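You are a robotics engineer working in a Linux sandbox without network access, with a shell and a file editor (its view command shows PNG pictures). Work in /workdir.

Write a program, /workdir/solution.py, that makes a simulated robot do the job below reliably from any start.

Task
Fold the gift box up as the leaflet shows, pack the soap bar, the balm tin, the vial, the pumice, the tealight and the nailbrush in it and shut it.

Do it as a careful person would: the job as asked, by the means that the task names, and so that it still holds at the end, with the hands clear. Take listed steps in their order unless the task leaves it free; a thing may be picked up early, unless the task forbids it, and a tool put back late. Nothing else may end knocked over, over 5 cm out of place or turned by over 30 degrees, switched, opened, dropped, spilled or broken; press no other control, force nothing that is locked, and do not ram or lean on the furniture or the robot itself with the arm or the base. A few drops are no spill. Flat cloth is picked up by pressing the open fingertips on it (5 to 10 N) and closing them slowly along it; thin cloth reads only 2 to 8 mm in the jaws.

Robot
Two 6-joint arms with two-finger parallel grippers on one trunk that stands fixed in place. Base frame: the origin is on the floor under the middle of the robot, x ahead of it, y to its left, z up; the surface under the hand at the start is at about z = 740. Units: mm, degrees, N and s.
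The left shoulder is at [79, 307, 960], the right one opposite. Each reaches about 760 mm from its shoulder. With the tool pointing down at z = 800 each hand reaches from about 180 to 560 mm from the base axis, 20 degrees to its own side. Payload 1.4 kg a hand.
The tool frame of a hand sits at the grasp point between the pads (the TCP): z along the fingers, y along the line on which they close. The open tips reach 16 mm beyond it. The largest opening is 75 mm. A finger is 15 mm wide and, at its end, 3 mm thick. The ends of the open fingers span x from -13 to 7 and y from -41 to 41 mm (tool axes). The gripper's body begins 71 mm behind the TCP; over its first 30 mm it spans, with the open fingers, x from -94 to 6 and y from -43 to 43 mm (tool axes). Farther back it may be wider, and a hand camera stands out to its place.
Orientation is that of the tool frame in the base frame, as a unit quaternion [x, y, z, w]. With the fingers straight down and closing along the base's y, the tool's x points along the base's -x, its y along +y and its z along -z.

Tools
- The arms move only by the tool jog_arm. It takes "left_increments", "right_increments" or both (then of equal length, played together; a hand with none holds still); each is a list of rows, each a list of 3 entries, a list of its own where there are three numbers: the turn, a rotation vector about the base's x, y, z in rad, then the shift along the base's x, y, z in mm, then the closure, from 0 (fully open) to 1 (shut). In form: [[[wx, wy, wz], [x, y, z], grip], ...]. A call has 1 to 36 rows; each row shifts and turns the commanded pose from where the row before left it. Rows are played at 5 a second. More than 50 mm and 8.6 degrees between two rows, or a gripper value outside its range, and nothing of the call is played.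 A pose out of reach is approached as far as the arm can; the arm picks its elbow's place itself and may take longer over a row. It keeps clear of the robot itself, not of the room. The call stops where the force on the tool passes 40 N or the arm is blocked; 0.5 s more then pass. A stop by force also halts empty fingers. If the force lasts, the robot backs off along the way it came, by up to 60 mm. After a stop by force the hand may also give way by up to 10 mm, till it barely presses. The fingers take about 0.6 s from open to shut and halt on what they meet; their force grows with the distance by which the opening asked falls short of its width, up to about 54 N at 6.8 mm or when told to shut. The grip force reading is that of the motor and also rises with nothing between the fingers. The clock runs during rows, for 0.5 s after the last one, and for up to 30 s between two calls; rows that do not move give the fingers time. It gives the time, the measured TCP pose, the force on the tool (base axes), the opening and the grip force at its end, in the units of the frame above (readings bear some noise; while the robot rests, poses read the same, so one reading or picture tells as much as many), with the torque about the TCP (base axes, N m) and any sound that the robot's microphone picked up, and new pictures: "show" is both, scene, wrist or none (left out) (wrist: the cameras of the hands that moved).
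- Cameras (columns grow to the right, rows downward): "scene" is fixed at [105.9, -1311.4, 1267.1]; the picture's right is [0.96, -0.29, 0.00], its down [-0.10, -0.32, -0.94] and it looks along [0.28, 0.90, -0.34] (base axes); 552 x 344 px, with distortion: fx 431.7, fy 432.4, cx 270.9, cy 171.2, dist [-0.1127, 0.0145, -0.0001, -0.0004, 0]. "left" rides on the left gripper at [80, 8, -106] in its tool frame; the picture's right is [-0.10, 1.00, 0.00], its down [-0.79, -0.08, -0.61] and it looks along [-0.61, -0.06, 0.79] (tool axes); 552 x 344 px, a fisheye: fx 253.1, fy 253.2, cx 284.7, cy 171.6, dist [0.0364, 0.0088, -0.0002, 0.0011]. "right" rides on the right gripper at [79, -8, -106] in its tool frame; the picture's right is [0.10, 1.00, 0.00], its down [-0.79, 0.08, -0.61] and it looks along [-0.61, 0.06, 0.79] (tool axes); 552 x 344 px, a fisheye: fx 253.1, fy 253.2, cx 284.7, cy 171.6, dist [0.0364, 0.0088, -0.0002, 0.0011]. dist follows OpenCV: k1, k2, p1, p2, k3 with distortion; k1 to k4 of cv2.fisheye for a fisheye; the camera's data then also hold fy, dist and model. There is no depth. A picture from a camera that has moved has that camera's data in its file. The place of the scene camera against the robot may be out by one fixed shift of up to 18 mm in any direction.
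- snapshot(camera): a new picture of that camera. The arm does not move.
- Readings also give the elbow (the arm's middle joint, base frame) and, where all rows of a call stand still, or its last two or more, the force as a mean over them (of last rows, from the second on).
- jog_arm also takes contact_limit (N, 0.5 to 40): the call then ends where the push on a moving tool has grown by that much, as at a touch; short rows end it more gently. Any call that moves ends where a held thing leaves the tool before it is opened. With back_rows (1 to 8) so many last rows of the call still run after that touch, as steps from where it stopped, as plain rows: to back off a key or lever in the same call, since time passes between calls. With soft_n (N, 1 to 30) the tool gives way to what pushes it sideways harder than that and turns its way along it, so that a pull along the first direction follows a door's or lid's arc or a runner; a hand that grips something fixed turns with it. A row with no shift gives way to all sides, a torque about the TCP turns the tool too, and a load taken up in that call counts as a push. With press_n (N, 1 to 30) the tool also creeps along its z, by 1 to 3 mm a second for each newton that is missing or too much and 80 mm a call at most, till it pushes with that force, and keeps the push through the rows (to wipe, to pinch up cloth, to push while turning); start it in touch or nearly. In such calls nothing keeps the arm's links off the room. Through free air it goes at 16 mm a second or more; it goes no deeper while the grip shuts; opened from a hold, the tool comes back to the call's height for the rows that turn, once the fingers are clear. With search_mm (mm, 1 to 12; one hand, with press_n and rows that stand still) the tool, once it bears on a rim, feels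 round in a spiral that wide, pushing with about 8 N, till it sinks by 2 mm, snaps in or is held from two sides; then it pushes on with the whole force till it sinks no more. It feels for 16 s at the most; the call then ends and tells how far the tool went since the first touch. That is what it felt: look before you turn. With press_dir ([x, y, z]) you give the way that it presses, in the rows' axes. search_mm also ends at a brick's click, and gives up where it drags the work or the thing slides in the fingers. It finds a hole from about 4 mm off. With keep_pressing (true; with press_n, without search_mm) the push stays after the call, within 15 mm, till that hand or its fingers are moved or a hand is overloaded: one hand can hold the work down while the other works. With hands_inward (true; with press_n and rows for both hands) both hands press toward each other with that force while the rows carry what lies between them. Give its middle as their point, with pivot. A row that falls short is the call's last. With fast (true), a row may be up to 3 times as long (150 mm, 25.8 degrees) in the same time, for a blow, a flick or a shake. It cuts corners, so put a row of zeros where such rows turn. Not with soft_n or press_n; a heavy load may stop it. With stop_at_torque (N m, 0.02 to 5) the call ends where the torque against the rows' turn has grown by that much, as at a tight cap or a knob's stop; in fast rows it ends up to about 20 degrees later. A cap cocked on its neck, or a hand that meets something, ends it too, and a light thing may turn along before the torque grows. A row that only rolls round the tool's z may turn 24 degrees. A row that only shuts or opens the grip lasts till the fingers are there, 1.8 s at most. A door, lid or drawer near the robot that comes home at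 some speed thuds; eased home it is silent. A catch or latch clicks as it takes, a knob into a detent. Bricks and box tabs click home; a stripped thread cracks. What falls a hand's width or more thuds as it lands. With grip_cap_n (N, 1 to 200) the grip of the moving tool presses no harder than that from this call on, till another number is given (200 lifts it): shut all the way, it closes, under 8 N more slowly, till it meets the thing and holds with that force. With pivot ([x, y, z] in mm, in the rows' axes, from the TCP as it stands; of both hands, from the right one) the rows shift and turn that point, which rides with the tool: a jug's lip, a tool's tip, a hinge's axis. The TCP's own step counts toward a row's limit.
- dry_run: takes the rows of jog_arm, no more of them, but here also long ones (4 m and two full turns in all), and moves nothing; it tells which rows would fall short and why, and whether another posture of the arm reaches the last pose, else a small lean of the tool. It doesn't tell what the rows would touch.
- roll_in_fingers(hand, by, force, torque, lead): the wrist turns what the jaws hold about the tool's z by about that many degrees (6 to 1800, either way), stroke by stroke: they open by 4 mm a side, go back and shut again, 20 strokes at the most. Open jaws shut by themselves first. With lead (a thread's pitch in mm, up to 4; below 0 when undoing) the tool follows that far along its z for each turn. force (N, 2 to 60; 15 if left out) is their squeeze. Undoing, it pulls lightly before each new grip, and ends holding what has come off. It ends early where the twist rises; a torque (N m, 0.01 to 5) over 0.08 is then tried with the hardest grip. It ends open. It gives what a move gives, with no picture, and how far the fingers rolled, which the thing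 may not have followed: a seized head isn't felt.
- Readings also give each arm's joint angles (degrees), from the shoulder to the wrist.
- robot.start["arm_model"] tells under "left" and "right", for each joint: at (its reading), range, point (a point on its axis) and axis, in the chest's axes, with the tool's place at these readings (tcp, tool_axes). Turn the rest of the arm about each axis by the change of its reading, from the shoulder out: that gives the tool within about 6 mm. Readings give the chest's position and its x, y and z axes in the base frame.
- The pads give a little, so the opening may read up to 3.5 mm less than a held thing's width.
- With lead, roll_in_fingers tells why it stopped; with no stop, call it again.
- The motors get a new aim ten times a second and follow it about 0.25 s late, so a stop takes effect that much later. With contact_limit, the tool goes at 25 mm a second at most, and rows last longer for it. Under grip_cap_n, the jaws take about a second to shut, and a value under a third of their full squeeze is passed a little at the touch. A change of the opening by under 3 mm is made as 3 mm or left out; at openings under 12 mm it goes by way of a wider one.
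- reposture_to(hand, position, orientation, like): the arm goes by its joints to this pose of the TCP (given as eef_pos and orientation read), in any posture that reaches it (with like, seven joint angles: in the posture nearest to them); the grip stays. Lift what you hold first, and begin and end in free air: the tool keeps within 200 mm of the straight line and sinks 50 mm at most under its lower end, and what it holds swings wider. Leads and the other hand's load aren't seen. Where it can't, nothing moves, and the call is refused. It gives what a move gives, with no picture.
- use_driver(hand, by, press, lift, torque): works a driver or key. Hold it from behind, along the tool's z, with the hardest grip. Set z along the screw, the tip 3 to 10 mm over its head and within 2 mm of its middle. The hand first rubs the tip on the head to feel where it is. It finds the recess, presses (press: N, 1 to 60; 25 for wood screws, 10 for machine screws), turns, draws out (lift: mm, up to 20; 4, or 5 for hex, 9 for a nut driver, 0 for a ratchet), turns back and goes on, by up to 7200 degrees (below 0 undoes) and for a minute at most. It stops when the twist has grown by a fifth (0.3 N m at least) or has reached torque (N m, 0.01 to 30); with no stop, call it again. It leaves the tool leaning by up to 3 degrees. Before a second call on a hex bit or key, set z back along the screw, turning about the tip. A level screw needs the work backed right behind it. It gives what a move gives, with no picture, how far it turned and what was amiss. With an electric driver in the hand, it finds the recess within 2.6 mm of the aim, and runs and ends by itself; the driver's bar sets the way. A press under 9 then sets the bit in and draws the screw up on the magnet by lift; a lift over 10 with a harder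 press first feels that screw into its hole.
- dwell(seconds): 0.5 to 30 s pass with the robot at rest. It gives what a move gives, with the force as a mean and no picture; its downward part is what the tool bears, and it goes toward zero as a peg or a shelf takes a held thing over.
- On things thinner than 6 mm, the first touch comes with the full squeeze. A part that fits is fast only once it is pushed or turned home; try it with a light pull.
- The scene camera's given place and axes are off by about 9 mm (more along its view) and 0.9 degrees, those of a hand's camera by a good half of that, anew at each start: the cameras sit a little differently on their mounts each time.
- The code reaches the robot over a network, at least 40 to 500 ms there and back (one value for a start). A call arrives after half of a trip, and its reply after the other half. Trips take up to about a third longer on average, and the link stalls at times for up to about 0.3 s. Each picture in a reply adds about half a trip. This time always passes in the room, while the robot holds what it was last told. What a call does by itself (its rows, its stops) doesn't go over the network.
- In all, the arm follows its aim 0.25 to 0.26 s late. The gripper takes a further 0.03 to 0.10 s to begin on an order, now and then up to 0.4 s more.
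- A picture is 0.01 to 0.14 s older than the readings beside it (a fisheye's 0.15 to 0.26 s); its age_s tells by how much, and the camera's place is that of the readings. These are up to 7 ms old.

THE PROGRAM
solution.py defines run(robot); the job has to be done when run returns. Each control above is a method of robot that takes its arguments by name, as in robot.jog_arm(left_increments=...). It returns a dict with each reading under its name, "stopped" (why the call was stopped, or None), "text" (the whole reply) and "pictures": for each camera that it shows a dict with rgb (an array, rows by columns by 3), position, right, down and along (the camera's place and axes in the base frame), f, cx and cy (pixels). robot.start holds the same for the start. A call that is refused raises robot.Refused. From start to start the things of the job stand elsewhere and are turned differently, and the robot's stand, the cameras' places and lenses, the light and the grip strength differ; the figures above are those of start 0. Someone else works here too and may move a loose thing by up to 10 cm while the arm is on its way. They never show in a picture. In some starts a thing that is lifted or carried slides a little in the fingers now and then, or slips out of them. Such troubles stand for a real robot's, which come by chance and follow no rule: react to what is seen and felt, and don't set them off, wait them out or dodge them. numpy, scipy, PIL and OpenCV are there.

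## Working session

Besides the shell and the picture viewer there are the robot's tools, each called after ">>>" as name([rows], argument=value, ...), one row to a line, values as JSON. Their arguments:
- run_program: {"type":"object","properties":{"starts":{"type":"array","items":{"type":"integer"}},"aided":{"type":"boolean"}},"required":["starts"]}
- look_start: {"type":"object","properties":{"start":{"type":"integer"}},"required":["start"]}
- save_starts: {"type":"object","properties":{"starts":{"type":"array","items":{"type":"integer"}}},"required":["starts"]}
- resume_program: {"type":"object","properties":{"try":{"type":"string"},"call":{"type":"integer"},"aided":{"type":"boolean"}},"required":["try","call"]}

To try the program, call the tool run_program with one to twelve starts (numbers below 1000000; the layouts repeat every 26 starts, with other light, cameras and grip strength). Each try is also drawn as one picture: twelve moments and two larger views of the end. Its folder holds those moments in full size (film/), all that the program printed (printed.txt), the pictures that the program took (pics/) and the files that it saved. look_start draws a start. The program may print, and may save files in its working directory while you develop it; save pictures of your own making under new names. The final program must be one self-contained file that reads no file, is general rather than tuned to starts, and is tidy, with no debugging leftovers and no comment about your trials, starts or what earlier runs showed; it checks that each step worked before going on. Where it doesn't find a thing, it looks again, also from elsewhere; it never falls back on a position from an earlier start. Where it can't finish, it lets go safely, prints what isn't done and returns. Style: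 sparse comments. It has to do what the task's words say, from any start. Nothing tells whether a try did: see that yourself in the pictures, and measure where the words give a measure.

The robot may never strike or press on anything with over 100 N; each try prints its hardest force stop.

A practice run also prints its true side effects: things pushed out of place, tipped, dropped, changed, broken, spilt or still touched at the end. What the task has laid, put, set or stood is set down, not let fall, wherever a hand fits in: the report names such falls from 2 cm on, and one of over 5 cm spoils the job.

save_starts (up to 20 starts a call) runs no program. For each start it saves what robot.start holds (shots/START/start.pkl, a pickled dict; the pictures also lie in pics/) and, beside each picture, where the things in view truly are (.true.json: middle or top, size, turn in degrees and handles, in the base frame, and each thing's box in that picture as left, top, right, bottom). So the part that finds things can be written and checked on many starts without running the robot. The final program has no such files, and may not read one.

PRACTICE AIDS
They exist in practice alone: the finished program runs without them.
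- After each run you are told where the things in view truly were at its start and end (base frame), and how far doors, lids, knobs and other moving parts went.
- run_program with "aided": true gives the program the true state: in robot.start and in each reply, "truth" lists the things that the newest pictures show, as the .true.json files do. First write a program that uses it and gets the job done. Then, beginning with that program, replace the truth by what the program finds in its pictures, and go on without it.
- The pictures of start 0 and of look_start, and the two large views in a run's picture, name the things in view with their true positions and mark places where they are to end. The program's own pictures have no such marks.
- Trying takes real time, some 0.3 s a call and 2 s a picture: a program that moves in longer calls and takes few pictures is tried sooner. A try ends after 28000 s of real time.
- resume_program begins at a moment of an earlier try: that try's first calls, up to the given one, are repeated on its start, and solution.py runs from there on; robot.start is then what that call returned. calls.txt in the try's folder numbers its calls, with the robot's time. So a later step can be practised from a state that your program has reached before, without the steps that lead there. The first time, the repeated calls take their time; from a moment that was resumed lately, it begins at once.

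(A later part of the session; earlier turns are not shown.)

```bash
cd /workdir && cat src/a_geom.py src/b_arm.py src/c_box.py src/e_cell.py
```

```text
from collections import namedtuple
from copy import copy
from functools import lru_cache, partial
from itertools import chain, islice

import cv2
import numpy as np
from scipy import ndimage
from scipy.spatial.distance import cdist
from scipy.spatial.transform import Rotation

# ---------------------------------------------------------------- geometry

TABLE = 740.0
DOWN = np.diag([-1.0, 1.0, -1.0])
HANDS = ("left", "right")


class Trouble(Exception):
    """A step that could not be done."""


def vec(*a):
    return np.array(a, float)


def unit(v):
    return v / (np.linalg.norm(v, axis=-1, keepdims=True) + 1e-12)


def skew(a):
    return np.array([[0, -a[2], a[1]], [a[2], 0, -a[0]], [-a[1], a[0], 0]])


def turn(axis, deg):
    k, t = skew(axis), np.radians(deg)
    return np.eye(3) + np.sin(t) * k + (1 - np.cos(t)) * k @ k


def spin(v):
    """Rotation matrix of a rotation vector in degrees."""
    n = np.linalg.norm(v)
    return turn(v / n, n) if n > 1e-9 else np.eye(3)


def spin_of(R):
    return np.degrees(Rotation.from_matrix(R).as_rotvec())


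def rx(deg):
    return turn((1, 0, 0), deg)


def ry(deg):
    return turn((0, 1, 0), deg)


def rz(deg):
    return turn((0, 0, 1), deg)


def sin(deg):
    return np.sin(np.radians(deg))


def cos(deg):
    return np.cos(np.radians(deg))


def heading(v):
    return np.degrees(np.arctan2(v[1], v[0]))


def wrap(deg, period=360):
    return (deg + period / 2) % period - period / 2


def slopes(f, x, step=1e-3):
    y = f(x)
    return np.array([(f(x + step * e) - y) / step for e in np.eye(len(x))]).T


def sample(img, uv):
    return ndimage.map_coordinates(img, [uv[..., 1], uv[..., 0]], order=1, mode="nearest")


class Picture:
    """A hand camera's picture with its fisheye lens; points are given in the camera's axes."""

    def __init__(self, data, rgb, white):
        self.rgb, self.white = rgb, white
        self.k = np.asarray(data["dist"], float)
        self.f = vec(data["f"], data["fy"])
        self.c = vec(data["cx"], data["cy"])
        self.size = vec(*self.rgb.shape[1::-1])

    def stretch(self, t):
        k = self.k
        return 1 + t ** 2 * (k[0] + t ** 2 * (k[1] + t ** 2 * (k[2] + t ** 2 * k[3])))

    def pixels(self, X):
        r = np.hypot(X[..., 0], X[..., 1]) + 1e-9
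        t = np.arctan2(r, X[..., 2])
        return X[..., :2] * (t * self.stretch(t) / r)[..., None] * self.f + self.c

    def holds(self, uv, rim=4):
        inside = np.all((uv > rim) & (uv < self.size - 1 - rim), axis=-1)
        return inside & (np.linalg.norm(uv - self.c, axis=-1) < 285 - rim)


# ---------------------------------------------------------------- arms

WORK = vec(380, 0, TABLE)
# What differs between an arm's readings and its true pose: joint zeros, sag of the wrist,
# turn and shift of its foot, turn and shift of its camera.
ARM_SPREAD = np.r_[0.5, 1.2, 1.2, 3.5, 1.5, 3.0, 0.1, 0.2, [0.9] * 3, [9.0] * 3, [0.4] * 3, [6.0] * 3]
BACKLASH = vec(0.1, 0, 0, 0, 0.07, 0.04)
FRICTION = vec(0.15, 0.3, 0.25, 0.25, 0.28, 0.2)
STIFFNESS = vec(80, 80, 80, 10, 10, 10)
# An arm that trails its command by much more than this counts as blocked.
LONGEST_LEAD = 88


class Arm:
    def __init__(self, name, start):
        model, chest = start["arm_model"][name], np.array(start["chest position"])
        self.name, self.side = name, 1 if name == "left" else -1
        self.used = [i for i, a in enumerate(model["axis"]) if np.linalg.norm(a) > 0.5]
        self.zero = np.array(model["at"])[self.used]
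        self.low, self.high = np.array(model["range"])[self.used].T
        self.points = np.array(model["point"])[self.used] + chest
        self.axes = unit(np.array(model["axis"])[self.used])
        self.p0 = np.array(start[name + "_eef_pos"], float)
        self.R0 = Rotation.from_matrix(np.array(model["tool_axes"]).T).as_matrix()
        self.cross = [(skew(a), skew(a) @ skew(a)) for a in self.axes]
        along = unit(vec(-0.6093, -0.0596 * self.side, 0.7907))
        right = unit(np.cross(np.cross(along, vec(-0.0975 * self.side, 0.9952, 0)), along))
        self.mount = vec(79.7, 7.8 * self.side, -106.5), np.array([right, np.cross(along, right), along]).T
        self.errors = np.zeros(len(ARM_SPREAD))
        self.q, self.trend = self.zero.copy(), np.zeros(6)
        self.goal, self.trim, self.bias = self.q.copy(), np.zeros(6), np.zeros(6)
        self.sent = self.chain(self.q)[:2]
        self.grip, self.width, self.exit, self.hold, self.load = 0.0, 75.0, [], None, np.zeros((0, 4))

    def chain(self, q):
        """Tool pose, joint points and joint axes as the readings have them."""
        R, t, points, axes = np.eye(3), np.zeros(3), np.zeros((6, 3)), np.zeros((6, 3))
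        angles = np.radians(q - self.zero)
        for j, (k, kk) in enumerate(self.cross):
            points[j], axes[j] = R @ self.points[j] + t, R @ self.axes[j]
            R = R @ (np.eye(3) + np.sin(angles[j]) * k + (1 - np.cos(angles[j])) * kk)
            t = points[j] - R @ self.points[j]
        return R @ self.p0 + t, R @ self.R0, points, axes

    def true_chain(self, q, errors=None):
        e = self.errors if errors is None else errors
        p, R, points, axes = self.chain(q)
        lever = p + R @ (-40, 0, -100) - points[3:5]
        load = 0.011 * (lever[:, 0] * axes[3:5, 1] - lever[:, 1] * axes[3:5, 0])
        q = q + e[:6]
        q[3:5] += (0.2 + e[6:8]) * load
        p, R, points, axes = self.chain(q)
        Q = spin(e[8:11])
        shift = WORK - Q @ WORK + e[11:14]
        return Q @ p + shift, Q @ R, points @ Q.T + shift, axes @ Q.T

    def pose(self, errors=None, q=None):
        return self.true_chain(self.q - BACKLASH * self.trend if q is None else q, errors)[:2]

    def camera_on_tool(self, e):
        return self.mount[0] + e[3:], spin(e[:3]) @ self.mount[1]

    def camera(self, errors=None, q=None):
        e = self.errors if errors is None else errors
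        (p, R), (mp, mR) = self.pose(e, q), self.camera_on_tool(e[14:])
        return p + R @ mp, R @ mR

    def room(self, q):
        return min((q - self.low).min(), (self.high - q).min(), q[2] - 24, 65 - abs(q[4] - 90))

    def solve(self, p, R, q=None, chain=None):
        """Joint angles for a true pose and their least distance from a limit (below 0: no reach)."""
        if q is None:
            out = heading(p - self.points[0])
            roll = wrap(heading(-R[:, 0]) - out)
            q = vec(out * self.axes[0][2], 30, 95, 35, 90, 0)
            q[5] = np.clip(roll * np.sign(self.chain(q)[3][5, 2]), -110, 110)
        for _ in range(30):
            pp, RR, points, axes = (chain or self.true_chain)(q)
            miss = np.r_[p - pp, 3.5 * spin_of(R @ RR.T)]
            if miss @ miss < 0.01:
                return q, self.room(q)
            J = np.vstack([np.radians(np.cross(axes, pp - points)).T, 3.5 * axes.T])
            step = J.T @ np.linalg.solve(J @ J.T + 0.01 * np.eye(6), miss)
            q = q + step * min(1, 25 / np.abs(step).max())
        return q, -100.0

    def strain(self, q, point, push):
        """How far the joints' aims must lead for a point of the tool to push with that force."""
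        p, R, points, axes = self.true_chain(q)
        levers = np.cross(axes, p + R @ point - points)
        lead = levers @ push / 1000 / STIFFNESS
        return np.degrees(lead) * min(1, LONGEST_LEAD / (np.linalg.norm(lead @ levers) + 1e-9))

    def pushing(self, point):
        """The force that the joints' lag tells at a point of the tool."""
        p, R, points, axes = self.true_chain(self.q)
        torque = np.radians(self.goal + self.bias + self.trim - FRICTION * self.trend - self.q) * STIFFNESS
        weight = 1 / (FRICTION * STIFFNESS)
        return np.linalg.lstsq(weight[:, None] * np.cross(axes, p + R @ point - points) / 1000, weight * torque, rcond=None)[0]

    def read(self, reply):
        q = np.array(reply[self.name + "_joint angles"], float)[self.used]
        p, _, points, axes = self.chain(q)
        J = np.radians(np.cross(axes, p - points)).T
        q = q + J.T @ np.linalg.solve(J @ J.T + 25 * np.eye(3), np.array(reply[self.name + "_eef_pos"]) - p)
        self.trend = np.clip(self.trend + (q - self.q) / 0.15, -1, 1)
        self.q, self.width = q, reply[self.name + "_grip_width"]
        self.force = np.array(reply.get(self.name + "_mean force", reply[self.name + "_contact_force"]), float)


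# ---------------------------------------------------------------- the box
# Box frame: origin on the table under the middle of the floor, u toward the lid, v to the left.

CARD = 3.0


def mirrored(half):
    return half + [(u, -v) for u, v in half[::-1]]


def make_panels():
    """name: (parent, point on the crease, axis that folds it up, outline when flat)."""
    panels = {
        "floor": (None, (0, 0), (1, 0), mirrored([(-76.6, 106.4), (76.6, 106.4)])),
        "front": ("floor", (-76.6, 0), (0, 1), mirrored([(-125.7, 108.3), (-76.6, 108.3)])),
        "top": ("front", (-125.7, 0), (0, 1), mirrored([(-132.4, 104), (-125.7, 104)])),
        "inner": ("top", (-132.4, 0), (0, 1), mirrored(
            [(-180.5, 41), (-183.4, 43), (-183.4, 74), (-180.5, 76), (-180.5, 101.2), (-132.4, 104)])),
        "back": ("floor", (76.6, 0), (0, -1), mirrored([(76.6, 106.4), (126, 106.4)])),
        "lid": ("back", (126, 0), (0, -1), mirrored([(126, 101.7), (269.5, 101.7)])),
        "flap": ("lid", (269.5, 0), (0, -1), mirrored([(269.5, 97.2), (310.7, 85)])),
    }
    for s, tag in ((1, "L"), (-1, "R")):
        for name, parent, point, axis, outline in (
            ("side", "floor", (0, 106.4), (s, 0), [(-73.2, 106.4), (-73.2, 155.8), (73.2, 155.8), (73.2, 106.4)]),
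            ("fear", "side" + tag, (-73.2, 0), (0, 1),
             [(-133.6, 109.7), (-133.6, 144), (-113.7, 153.9), (-73.2, 153.9), (-73.2, 109.7)]),
            ("bear", "side" + tag, (73.2, 0), (0, -1),
             [(73.2, 109.7), (73.2, 153.8), (111, 153.8), (131, 143.7), (131, 109.7)]),
            ("wing", "lid", (0, 101.7), (s, 0),
             [(133.5, 101.7), (134.3, 107.4), (140.4, 118.7), (152.1, 128.6), (165.7, 136.7), (179, 142.9),
              (247.8, 142.9), (263.6, 101.7)]),
        ):
            panels[name + tag] = (parent, (point[0], s * point[1]), axis, [(u, s * v) for u, v in outline][::s])
    return {n: (p, vec(*pt, CARD / 2), vec(*ax, 0), np.array(o, float)) for n, (p, pt, ax, o) in panels.items()}


PANELS = make_panels()
CREASES = list(PANELS)[1:]
FLAT = dict.fromkeys(CREASES, 0.0)


def fold_frames(angles):
    """For each panel the (R, t) that takes its flat place to its folded one."""
    return frames_at(*(angles[name] for name in CREASES))


@lru_cache(maxsize=256)
def frames_at(*angles):
    frames = {"floor": (np.eye(3), np.zeros(3))}
    for name, angle in zip(CREASES, angles):
        parent, point, axis, _ = PANELS[name]
        (R, t), Q = frames[parent], turn(axis, angle)
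        frames[name] = R @ Q, t + R @ (point - Q @ point)
    return frames


def on_panel(angles, name, u, v, w=CARD / 2):
    R, t = fold_frames(angles)[name]
    return R @ vec(u, v, w) + t


def hull_lines(outline):
    hull = cv2.convexHull(outline.astype(np.float32))[:, 0].astype(float)
    along = unit(np.roll(hull, -1, 0) - hull)
    out = np.c_[along[:, 1], -along[:, 0]]
    return out, (hull * out).sum(1)


HULLS = {name: hull_lines(panel[3]) for name, panel in PANELS.items()}


def outside(name, uv):
    """How far flat points lie outside a panel's hull."""
    out, reach = HULLS[name]
    return (uv @ out.T - reach).max(-1)


# ---------------------------------------------------------------- robot and belief

TIP = vec(-0.5, 0, 16)
# A point of the tool at a place in the box frame, with the tool's axes, its closure, its push and the creases' angles then.
Aim = namedtuple("Aim", "at R point grip push shape", defaults=(TIP, None, np.zeros(3), None))
ONE_VIEW = np.diag(np.r_[[0.15] * 3, [0.7] * 3] ** 2)


class Cell:
    """The two arms, and a Gaussian belief about their errors and the box's place."""

    def __init__(self, robot):
        self.robot, self.reply = robot, robot.start
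        self.arms = {h: Arm(h, robot.start) for h in HANDS}
        self.left, self.right = self.arms["left"], self.arms["right"]
        for arm in self.arms.values():
            arm.read(robot.start)
        self.box = WORK * (1, 1, 0)
        self.angles = dict(FLAT)
        self.cover = np.diag(np.r_[ARM_SPREAD, ARM_SPREAD, 12, 12, 3] ** 2)
        self.clicks = 0

    def other(self, arm):
        return self.right if arm is self.left else self.left

    def part(self, arm):
        return np.arange(len(ARM_SPREAD)) + (0 if arm is self.left else len(ARM_SPREAD))

    def to_world(self, p, R=np.eye(3)):
        B = rz(self.box[2])
        return B @ p + vec(*self.box[:2], TABLE), B @ R

    def to_box(self, p, R=np.eye(3), box=None):
        box = self.box if box is None else box
        B = rz(-box[2])
        return B @ (p - vec(*box[:2], TABLE)), B @ R

    def correct(self, index, H, cover, x, after):
        """Take in a fit that moved H @ state (prior covariance cover) by x and left the covariance after."""
        gain = self.cover[:, index] @ H.T @ np.linalg.inv(cover)
        step = gain @ x
        self.cover = self.cover - gain @ (cover - after) @ gain.T
        for arm in self.arms.values():
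            arm.errors = arm.errors + step[self.part(arm)]
        self.box = self.box + step[-3:]

    def learn_mount(self, arm, pic):
        fit = fit_fingers(pic, arm)
        if fit:
            index = self.part(arm)[14:]
            cover = self.cover[np.ix_(index, index)]
            H, noise = np.eye(6), np.linalg.inv(fit[1]) + np.diag([0.05] * 3 + [0.3] * 3) ** 2
            K = cover @ np.linalg.inv(cover + noise)
            self.correct(index, H, cover, K @ (fit[0] - arm.errors[14:]), cover - K @ cover)
        return fit is not None

    def may_have_moved(self, mm, deg):
        self.cover[-3:, -3:] += np.diag([mm, mm, deg]) ** 2

    def forget_box(self, mm, deg):
        self.cover[-3:], self.cover[:, -3:] = 0, 0
        self.may_have_moved(mm, deg)

    def glimpse_box(self, arm, pic, loose, mm, deg):
        """Bring the box's place and loose creases (name: spread) near to what a hand picture shows."""
        votes, camera = card_votes(pic), arm.camera()
        x0, spread = np.r_[self.box, [self.angles[n] for n in loose]], np.r_[mm, mm, deg, list(loose.values())]

        def score(x):
            mask = silhouette(pic, *self.to_box(*camera, x[:3]), {**self.angles, **dict(zip(loose, x[3:]))})
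            return (votes * mask).sum() - 3 * (((x - x0) / spread) ** 2).sum()

        x = max((climb(score, x0 + np.r_[0, 0, 0, k * spread[3:]], spread) for k in ((0, -1, 1) if loose else (0,))), key=lambda r: r[0])[1]
        self.box, self.angles = x[:3], {**self.angles, **dict(zip(loose, x[3:]))}
        self.forget_box(6, 2)

    def see_box(self, arm, pic, loose=None):
        """Update the belief from a hand picture; None if the box is not as expected."""
        index = np.r_[self.part(arm), -3, -2, -1]
        x0 = np.r_[arm.errors, self.box]
        eye, axes = self.to_box(*arm.camera())

        def view(x):
            e, A = self.to_box(*arm.camera(x[:-3]), x[-3:])
            return np.r_[spin_of(A @ axes.T), e - eye]

        H = slopes(view, x0)
        cover = H @ self.cover[np.ix_(index, index)] @ H.T + ONE_VIEW
        fit = fit_box(pic, eye, axes, cover, self.angles, loose or {})
        self.last_fit = fit
        if not fit or fit["count"] < 30 or fit["share"] < 0.45 or fit["x"] @ np.linalg.solve(cover, fit["x"]) > 45:
            return None
        self.correct(index, H, cover, fit["x"], fit["cover"])
        self.angles = fit["angles"]
        return fit

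    def take(self, reply):
        self.clicks += str(reply.get("heard")).count("click")
        self.reply = reply
        for arm in self.arms.values():
            arm.read(reply)
            if reply["stopped"] or any(k.startswith(arm.name + " hand out of reach") for k in reply):
                arm.goal, arm.trim, arm.bias, arm.sent = arm.q.copy(), np.zeros(6), np.zeros(6), arm.chain(arm.q)[:2]
        return reply

    def play(self, tracks, rest=0, show=None, **options):
        """Play joint tracks {arm: [(q, grip, bias), ...]} together, one entry a row."""
        if self.robot is None:
            for arm, track in tracks.items():
                arm.goal, arm.grip, arm.bias = track[-1] if track else (arm.goal, arm.grip, arm.bias)
                arm.q = arm.goal
            return {"stopped": None}
        count = max(len(t) for t in tracks.values()) + rest
        for first in range(0, count, 36):
            call = dict(options)
            for arm, track in tracks.items():
                rows = []
                for k in range(first, min(count, first + 36)):
                    q, arm.grip, arm.bias = track[min(k, len(track) - 1)] if track else (arm.goal, arm.grip, arm.bias)
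                    arm.trim = np.clip(arm.trim + q - arm.goal, np.minimum(arm.trim, -FRICTION), np.maximum(arm.trim, FRICTION))
                    arm.goal = q
                    p, R = arm.chain(q + arm.trim + arm.bias)[:2]
                    w, shift = spin_of(R @ arm.sent[1].T), p - arm.sent[0]
                    w, shift = np.array([w, shift]) / max(1, np.linalg.norm(w) / 8.5, np.linalg.norm(shift) / 49)
                    rows.append([np.radians(w).tolist(), shift.tolist(), float(arm.grip)])
                    arm.sent = arm.sent[0] + shift, spin(w) @ arm.sent[1]
                call[arm.name + "_increments"] = rows
            if show and first + 36 >= count:
                call["show"] = show
            reply = self.take(self.robot.jog_arm(**call))
            if reply["stopped"]:
                break
        return reply

    def tool_pose(self, aim):
        return self.to_world(aim.at - aim.R @ aim.point, aim.R)

    def joints(self, arm, aim, near=None):
        q, room = arm.solve(*self.tool_pose(aim), near)
        if room < 1:
            raise Trouble(f"the {arm.name} hand cannot reach {aim.at.round()} of the box")
        return q

    def sweep(self, plans, step):
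        """Joint tracks along straight lines through each arm's aims, in step with each other."""
        tracks = {arm: [(arm.goal, arm.grip, arm.bias)] for arm in plans}
        for aims in zip(*plans.values()):
            legs, size = [], 0
            for arm, aim in zip(plans, aims):
                q, grip, bias = tracks[arm][-1]
                p, R = self.to_box(*arm.true_chain(q)[:2])
                wide = 0 if aim.grip is None else aim.grip - grip
                point = aim.point + (0, 37.5 * wide * np.sign(aim.point[1]), 0)
                p, w = p + R @ point, spin_of(aim.R @ R.T)
                lead = arm.strain(self.joints(arm, aim, q), aim.point, rz(self.box[2]) @ aim.push) - bias
                size = max(size, np.linalg.norm(aim.at - p) / step, np.linalg.norm(w) / min(6.0, step), np.abs(lead).max() / 1.5)
                legs.append((arm, aim, p, R, point, w, grip, wide, bias, lead))
            for arm, aim, p, R, point, w, grip, wide, bias, lead in legs:
                for t in np.linspace(0, 1, int(size) + 2)[1:]:
                    between = Aim(p + t * (aim.at - p), spin(t * w) @ R, point + t * (aim.point - point))
                    tracks[arm].append((self.joints(arm, between, tracks[arm][-1][0]), grip + t * wide, bias + t * lead))
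        return {arm: track[1:] for arm, track in tracks.items()}

    def settle(self, *arms, within=1.2):
        """Work off what the soft joints leave between goal and reading."""
        for _ in range(3):
            off = [a for a in arms if np.linalg.norm(a.chain(a.q)[0] - a.chain(a.goal)[0]) > within]
            if not off:
                break
            for arm in off:
                arm.trim = np.clip(arm.trim + 0.9 * (arm.goal - arm.q), -2, 2)
            self.play({arm: [] for arm in off}, rest=1)
```

```bash
cd /workdir && cat src/f_moves.py
```

```text
# ---------------------------------------------------------------- keeping clear


def make_hand():
    """Balls that cover a hand: place in the tool frame, radius, and the finger that carries each (or 0)."""
    balls = []
    for s in (1, -1):
        for h, t in ((2, 3.2), (14, 5.5), (28, 8.3), (42, 13.5), (56, 19), (68, 24)):
            balls += [(7 - t / 2, s * t / 2, 16 - h, t / 2, s), (-h / 2, s * t / 3, 16 - h, 1 + t / 3, s),
                      (-5 - h, s * t / 4, 16 - h, 1 + t / 3, s)]
        balls.append((-87, s * 21, -56, 8, s))
    balls += [(x, s * y, z, 9, 0) for x, y, z in ((-85, 35, -76), (-58, 36, -75), (-32, 37, -73), (-4, 34, -69), (-44, 25, -112)) for s in (1, -1)]
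    balls += [(x, 0, z, r, 0) for x, z, r in ((-88, -72, 9), (-88, -107, 9), (-2, -75, 9), (-2, -112, 9), (-44, -95, 22), (-43, -130, 22),
                                              (32, -120, 9), (60, -126, 9), (80, -110, 10), (92, -121, 13))]
    return np.array(balls, float)


HAND = make_hand()
FINGERS = int(np.count_nonzero(HAND[:, 4]))
# Balls over the forearm and the two links of the wrist, each in its own frame.
LINKS = (vec((0, 27, -243, 80), (0, 12, -150, 32), (0, 25, -105, 34), (0, 16, -50, 40), (0, -3, 0, 48)),
         vec((0, -49, 70, 27), (0, -77, 56, 28), *[(s * x, y, z, r) for x, y, z, r in ((20, -25, 4, 27), (21, -72, 85, 11), (11, -91, 82, 15)) for s in (1, -1)]),
         vec((17, 0, 0, 29), (-22, 0, -15, 27), (-44, 0, 8, 30)))
LINK_RADII = np.concatenate(LINKS)[:, 3]
# Something to stay above: middle, heading, half sizes and top.
Block = namedtuple("Block", "at turn half top")
TRUNK = Block(vec(-145, 0), 0, vec(300, 420), 850)
SHOULDERS = [Block(vec(60, y), 0, vec(45, 45), 1020) for y in (-300, 300)]
PARKED = vec(-12, 0, 90, 75, 90, 0)
UP = vec(0, 0, 1)
SHUT = 1.0


def tool(yaw, lean_u=0.0, lean_v=0.0):
    """Tool axes: the fingers' slanted edge faces yaw, and the hand leans toward +u and +v by so many degrees."""
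    return spin(vec(-lean_v, lean_u, 0)) @ rz(yaw) @ DOWN


def beyond(block, xy):
    """How far places lie outside a block."""
    X = np.abs((xy - block.at) @ rz(block.turn)[:2, :2]) - block.half
    return np.linalg.norm(np.maximum(X, 0), axis=-1) + np.minimum(X.max(-1), 0)


def gap_to_blocks(balls, blocks):
    gap = np.inf
    for block in blocks:
        out, over = beyond(block, balls[:, :2]), balls[:, 2] - block.top
        gap = min(gap, (np.hypot(np.maximum(out, 0), np.maximum(over, 0)) + np.minimum(np.maximum(out, over), 0) - balls[:, 3]).min())
    return gap


def closure(width):
    return 1 - width / 75


def low_corner(R, y=0.0):
    """The lowest point of a fingertip's end."""
    return vec(-0.5 - 7 * np.clip(R[2, 0] / 0.1, -1, 1), y, 16)


def make_skin():
    """Points on the four long edges of the shut fingers, from the middle of their tip."""
    h = np.arange(0, 71, 2.0)
    thick = np.interp(h, (0, 30, 40, 71), (3, 8.3, 12.8, 25.6))
    return np.concatenate([np.c_[x, s * thick, -h] for s in (1, -1) for x in (7.5 + 0 * h, -7.5 - h)])


FINGER_SKIN = make_skin()


def by_cost(*ranges):
    """All combinations of (values, best, cost per unit), the cheapest first."""
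    grid = np.array(np.meshgrid(*[r[0] for r in ranges], indexing="ij"), float).reshape(len(ranges), -1).T
    cost = sum(((grid[:, k] - best) * weight) ** 2 for k, (_, best, weight) in enumerate(ranges))
    return grid[np.argsort(cost, kind="stable")]


def arm_points(hand, p, R, at, axes):
    yaw = axes[4] * np.sign(axes[4] @ (at[4] - at[3]))
    frames = (at[3], axes[3], unit(at[3] - at[2])), (at[3], axes[3], yaw), (at[4], yaw, R[:, 2])
    return np.concatenate([p + hand @ R.T] + [o + link[:, :3] @ (x, skew(z) @ x, z) for link, (o, x, z) in zip(LINKS, frames)])


def gap_between(a, b):
    """Between two arms' balls; the robot itself keeps a margin free, going by its readings."""
    reach = a[:, None, 3] + b[None, :, 3]
    return min((cdist(a[:, :3], b[:, :3]) - reach).min(), (cdist(a[:, 4:], b[:, 4:]) - reach).min() - 3)


def paces(a, b):
    """The distance between two sets of joint angles, in steps of about a centimetre."""
    return np.abs((b - a) / (1.5, 1.5, 2, 3, 4, 6)).max(-1)


def grow_path(arm, goal, clear):
    """Grow two random trees of joint angles toward each other."""
    random, trees = np.random.default_rng(0), [[[arm.goal]], [[goal]]]

    def extend(tree, q):
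        branch = tree[int(np.argmin(paces(np.array([b[-1] for b in tree]), q)))]
        q = branch[-1] + (q - branch[-1]) * min(1, 5 / (paces(branch[-1], q) + 1e-9))
        if arm.room(q) > 0 and clear(branch[-1], q):
            tree.append(branch + [q])
            return True

    for k in range(900):
        near, far = trees[k % 2], trees[1 - k % 2]
        if extend(near, near[random.integers(len(near))][-1] + random.normal(size=6) * (12, 12, 16, 24, 24, 36)):
            while extend(far, near[-1][-1]):
                if paces(far[-1][-1], near[-1][-1]) < 1e-3:
                    rough, path = trees[0][-1] + trees[1][-1][-2::-1], [arm.goal]
                    while len(rough) > 1:
                        rough = rough[next(n for n in range(len(rough) - 1, 0, -1) if n == 1 or clear(rough[0], rough[n])):]
                        path.append(rough[0])
                    return path


class Mover(Cell):
    """Chooses poses that are in reach and clear, and travels between them."""

    def __init__(self, robot):
        super().__init__(robot)
        self.blocks = {"trunk": TRUNK}
        self.holder = self.held = self.pressing = None
        self.room, self.margin = np.inf, 0

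    def rehearse(self, step, box):
        """The least room that a step would have with the box at a place; nothing moves."""
        twin = copy(self)
        twin.arms = {name: copy(arm) for name, arm in self.arms.items()}
        twin.left, twin.right = twin.arms.values()
        twin.robot, twin.holder, twin.box, twin.angles, twin.room = None, None, box, dict(self.angles), np.inf
        for arm in twin.arms.values():
            arm.goal, arm.exit = PARKED, []
        try:
            step(twin)
        except Trouble:
            return -np.inf
        return twin.room

    def need(self, arm, room):
        self.room = min(self.room, room)
        if room < 2:
            raise Trouble(f"the {arm.name} hand has no room for its next move")

    def expect(self, arm, low, high, what):
        if self.robot and not low <= arm.width <= high:
            raise Trouble(f"the {arm.name} hand does not feel {what} between its fingers")

    def balls(self, arm, q=None, grip=None):
        """Balls over hand and forearm: true place, radius, and place as the readings have it."""
        local = HAND[:, :3] + np.outer(HAND[:, 4], (0, 37.5 * (1 - (arm.grip if grip is None else grip)), 0))
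        local, q = np.r_[local, arm.load[:, :3]], arm.goal if q is None else q
        true, read = arm_points(local, *arm.true_chain(q)), arm_points(local, *arm.chain(q))
        return np.c_[true, np.r_[HAND[:, 3], arm.load[:, 3], LINK_RADII], read]

    def gap_to_box(self, balls, angles, skip=()):
        P, gap = (balls[:, :3] - vec(*self.box[:2], TABLE)) @ rz(self.box[2]), np.inf
        for name, (R, t) in fold_frames(angles).items():
            if name not in skip:
                X = (P - t) @ R
                gap = min(gap, (np.hypot(np.maximum(outside(name, X[:, :2]), 0), X[:, 2] - CARD / 2) - balls[:, 3]).min())
        return gap - CARD / 2

    def gap_to_trunk(self, balls):
        return gap_to_blocks(balls[:, [4, 5, 6, 3]], [TRUNK, *SHOULDERS]) - 11.5

    def gap_to_room(self, balls):
        low = (balls[:, 2] - balls[:, 3]).min()
        return min(low - TABLE, gap_to_blocks(balls, [block for block in self.blocks.values() if block.top > low - 30]))

    def fingers(self, aim, grip=None):
        """The balls over the fingers alone, at an aim."""
        p, R = self.tool_pose(aim)
        local = HAND[:FINGERS, :3] + np.outer(HAND[:FINGERS, 4], (0, 37.5 * (1 - (aim.grip if grip is None else grip)), 0))
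        return np.c_[p + local @ R.T, HAND[:FINGERS, 3]]

    def rate(self, arm, aims, avoid=None, shapes=None, least=-np.inf):
        """The least room along aims (mm, or like amounts), and the balls that the arm sweeps."""
        q, grip, room, swept = None, arm.grip, np.inf if aims else -np.inf, []
        for aim in aims:
            q, free = arm.solve(*self.tool_pose(aim), q)
            room = min(room, 2.5 * free)
            if room < least:
                break
            grip = grip if aim.grip is None else aim.grip
            balls = self.balls(arm, q, grip)
            lead = arm.strain(q, aim.point, rz(self.box[2]) @ aim.push)
            swept += [balls[9:], self.balls(arm, q + lead, grip)[FINGERS:] if aim.push.any() else balls[-1:]]
            room = min(room, 2.5 * arm.room(q + lead), self.gap_to_room(balls[FINGERS:]), 2 - self.margin + self.gap_to_trunk(np.concatenate(swept[-2:])),
                       self.gap_to_room(balls[:FINGERS][HAND[:FINGERS, 2] < -20]),
                       *[5 + self.gap_to_box(balls[FINGERS:], shape) for shape in ([aim.shape or self.angles] + (shapes or []))])
            if avoid is not None:
                room = min(room, *[gap_between(b, avoid) - self.margin for b in swept[-2:]])
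            if room < least:
                break
        return room, np.concatenate(swept or [np.zeros((0, 7))])

    def fitting(self, arm, options, make, enough=14, **limits):
        """(room, option, swept balls): first those with room enough, in their order, then the tight ones."""
        tight = []
        for option in options:
            room, swept = self.rate(arm, make(*option), least=2, **limits)
            if room >= enough:
                yield room, option, swept
            elif room >= 2:
                tight.append((room, option, swept))
        yield from sorted(tight, key=lambda t: -t[0])

    def choose(self, arm, options, make, **limits):
        room, option, _ = next(self.fitting(arm, options, make, **limits), (0, None, None))
        self.need(arm, room)
        return option

    def way(self, arm, goal, grip):
        """Joint angles to pass through on a clear way to the goal, or None."""
        if self.robot is None:
            return [goal]
        others, known = self.balls(self.other(arm)), {}

        def gap(q):
            balls = self.balls(arm, q, grip)
            return vec(self.gap_to_room(balls), self.gap_to_box(balls, self.angles), gap_between(balls, others), self.gap_to_trunk(balls))

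        ends = [(q, np.maximum(gap(q) - (3, 3, 1, 2), (-30, -30, -2, -3))) for q in (arm.goal, goal)]

        def free(q):
            need = np.min([least + max(0, paces(q, end) - 4) * vec(1, 1, 0.5, 0.3) for end, least in ends] + [(14, 14, 14, 5)], axis=0)
            return (gap(q) > need).all()

        def clear(a, b):
            key = a.tobytes() + b.tobytes()
            if key not in known:
                count = int(paces(a, b)) + 1
                known[key] = all(free(a + (b - a) * k / count) for k in sorted(range(1, count + 1), key=lambda k: k * 7 % count))
            return known[key]

        def asides(q):
            shifts = [vec(-out, -up, -fold, 0, 0, 0) for out in (0, 20, 45) for up, fold in ((0, 0), (8, 0), (18, 0), (30, -10))]
            return [np.clip(q + d, arm.low + 2, arm.high - 2) for d in shifts]

        paths = sorted(([arm.goal, a, b, goal] for a in asides(arm.goal) for b in asides(goal)),
                       key=lambda path: sum(map(paces, path, path[1:])))
        path = next((p for p in paths if clear(p[0], p[1]) and clear(p[2], p[3]) and clear(p[1], p[2])), None)
        path = path or grow_path(arm, goal, clear)
        return path and path[1:]

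    def travel(self, arm, goal, grip=None, alone=False, **options):
        """Go through free air to joint angles or an aim, sending the other arm aside if need be."""
        self.leave(arm)
        if isinstance(goal, Aim):
            goal, grip = self.joints(arm, goal), goal.grip
        grip, other = arm.grip if grip is None else grip, self.other(arm)
        if not alone and not other.exit and gap_between(self.balls(arm, goal, grip), self.balls(other)) < 20:
            self.park(other)
        path = self.way(arm, goal, min(grip, arm.grip))
        if path is None and not alone:
            self.park(other)
            path = self.way(arm, goal, min(grip, arm.grip))
        if path is None:
            raise Trouble(f"the {arm.name} hand finds no clear way")
        track, q0 = [], arm.goal
        for q in path:
            poses = [arm.chain(q0 + t * (q - q0))[:2] for t in np.linspace(0, 1, 7)]
            size = max(max(np.linalg.norm(b[0] - a[0]) / 40, np.linalg.norm(spin_of(b[1] @ a[1].T)) / 7.5)
                       for a, b in zip(poses, poses[1:]))
            count = int(np.ceil(6 * size - 1e-6))
            track += [(q0 + (q - q0) * k / count, grip, np.zeros(6)) for k in range(1, count + 1)]
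            q0 = q
        return self.run({arm: track or [(goal, grip, np.zeros(6))]}, **{"rest": 1, **options})

    def park(self, arm):
        if arm.exit or paces(arm.goal, PARKED) > 2:
            self.travel(arm, PARKED, alone=True)

    def run(self, tracks, **options):
        """Play tracks that must not be stopped."""
        reply = self.play(tracks, **options)
        ends = {arm: track[-1:] for arm, track in tracks.items() if track}
        if not reply["stopped"] and 0 < max([0] + [paces(arm.goal, end[0][0]) for arm, end in ends.items()]) < 3:
            reply = self.play(ends, **{**options, "rest": 2})
        if reply["stopped"]:
            raise Trouble("a move was stopped: " + str(reply["stopped"]))
        for arm, end in ends.items():
            if paces(arm.goal, end[0][0]) > 0.7:
                self.margin += 4
                raise Trouble(f"the {arm.name} hand fell short of where it was sent")
        return reply

    def move(self, arm, aims, step=12.0, **options):
        return self.together({arm: aims}, step, **options)

    def together(self, plans, step=12.0, **options):
        return self.run(self.sweep(plans, step), **options)

    def insist(self, arm, aims, step, **options):
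        """Move through aims although card slides between the pads."""
        for aim in aims:
            for _ in range(3):
                stopped = self.play(self.sweep({arm: [aim]}, step), **options)["stopped"]
                if not stopped:
                    break
                if "held thing" not in stopped:
                    raise Trouble("a move was stopped: " + stopped)

    def leave(self, *arms):
        """Let go of the box."""
        plans = {arm: arm.exit for arm in arms if arm.exit}
        for arm in plans:
            arm.exit, self.holder = [], None if arm is self.holder else self.holder
        if len({len(aims) for aims in plans.values()}) > 1:
            groups = [{arm: aims} for arm, aims in plans.items()]
        else:
            groups = [plans] if plans else []
        for group in groups:
            self.together({arm: aims[:-1] for arm, aims in group.items()}, rest=2)
            self.together({arm: aims[-1:] for arm, aims in group.items()}, 14)

    def wait(self, seconds):
        if self.robot:
            self.take(self.robot.dwell(seconds=seconds))

    def back_off(self):
        """After trouble: loosen the grips and draw both hands up and away from whatever they touch."""
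        self.holder = None
        for arm in self.arms.values():
            p, R = self.to_box(*arm.true_chain(arm.goal)[:2])
            grip = min(arm.grip, max(0, closure(arm.width + 16)))
            arm.exit, arm.hold, arm.load = [], None, arm.load[:0]
            away = unit(UP - R[:, 2])
            for shift in 0 * away, 30 * away, 75 * away + (0, 25 * arm.side, 0):
                if self.gap_to_box(self.balls(arm), self.angles) < 25 or p[2] < 70:
                    try:
                        self.play(self.sweep({arm: [Aim(p + shift, R, np.zeros(3), grip)]}, 8), rest=2, grip_cap_n=200)
                    except Trouble:
                        break

    def hold_aims(self, arm, force, u, v, yaw, lean_u, lean_v):
        R = tool(arm.side * yaw, lean_u, arm.side * lean_v)
        at, tip = vec(u, v, CARD), low_corner(R)
        return [Aim(at + (0, 0, 62), R, tip, 1.0), Aim(at + (0, 0, 9), R, tip), Aim(at, R, tip, push=vec(0, 0, -3)),
                Aim(at, R, tip, push=vec(0, 0, -force))]

    def prepare(self, arm, options, make, places, force):
        """Bring a hand to the start of its best option while the other presses the box's floor down at one of the places."""
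        other, best = self.other(arm), (0, None, None)
        leans = by_cost((range(-80, 81, 20), -20, 0.4), (range(-45, 16, 15), -10, 1), (range(0, 41, 10), 20, 1),
                        (range(len(places)), 0, 15))
        holds = [(*places[int(k)], *o) for *o, k in leans[:200]]
        if self.holder is other and self.held[:2] in places:
            holds.insert(0, self.held)

        def pressing(*hold):
            down = self.hold_aims(other, force, *hold)
            fingers = self.fingers(down[-1], SHUT)
            return down[::-3] if min(self.gap_to_box(fingers, shape, ("floor",)) for shape in shapes) > 6 else []

        for room, option, swept in islice(self.fitting(arm, options, make), 8):
            shapes = [aim.shape for aim in make(*option) if aim.shape] + [self.angles]
            free, hold, _ = next(self.fitting(other, holds, pressing, 10, avoid=swept, shapes=shapes), (0, None, None))
            best = max(best, (min(room, free), option, hold), key=lambda b: b[0])
            if best[0] >= 10:
                break
        self.note(arm, best)
        room, option, hold = best
        self.need(arm, room)
        if self.holder is not other or hold is not self.held:
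            self.leave(other)
        self.travel(arm, make(*option)[0])
        down = self.hold_aims(other, force, *hold)
        if self.holder is None:
            self.travel(other, down[0], alone=True)
            self.move(other, down[1:2], 16)
        self.move(other, down[3 if self.holder else 2:], 5, rest=1)
        self.holder, self.held, self.pressing = other, hold, down[-1]
        other.exit = [down[2], down[1], down[0]._replace(grip=None)]
        return option

    def note(self, arm, best):
        pass
```

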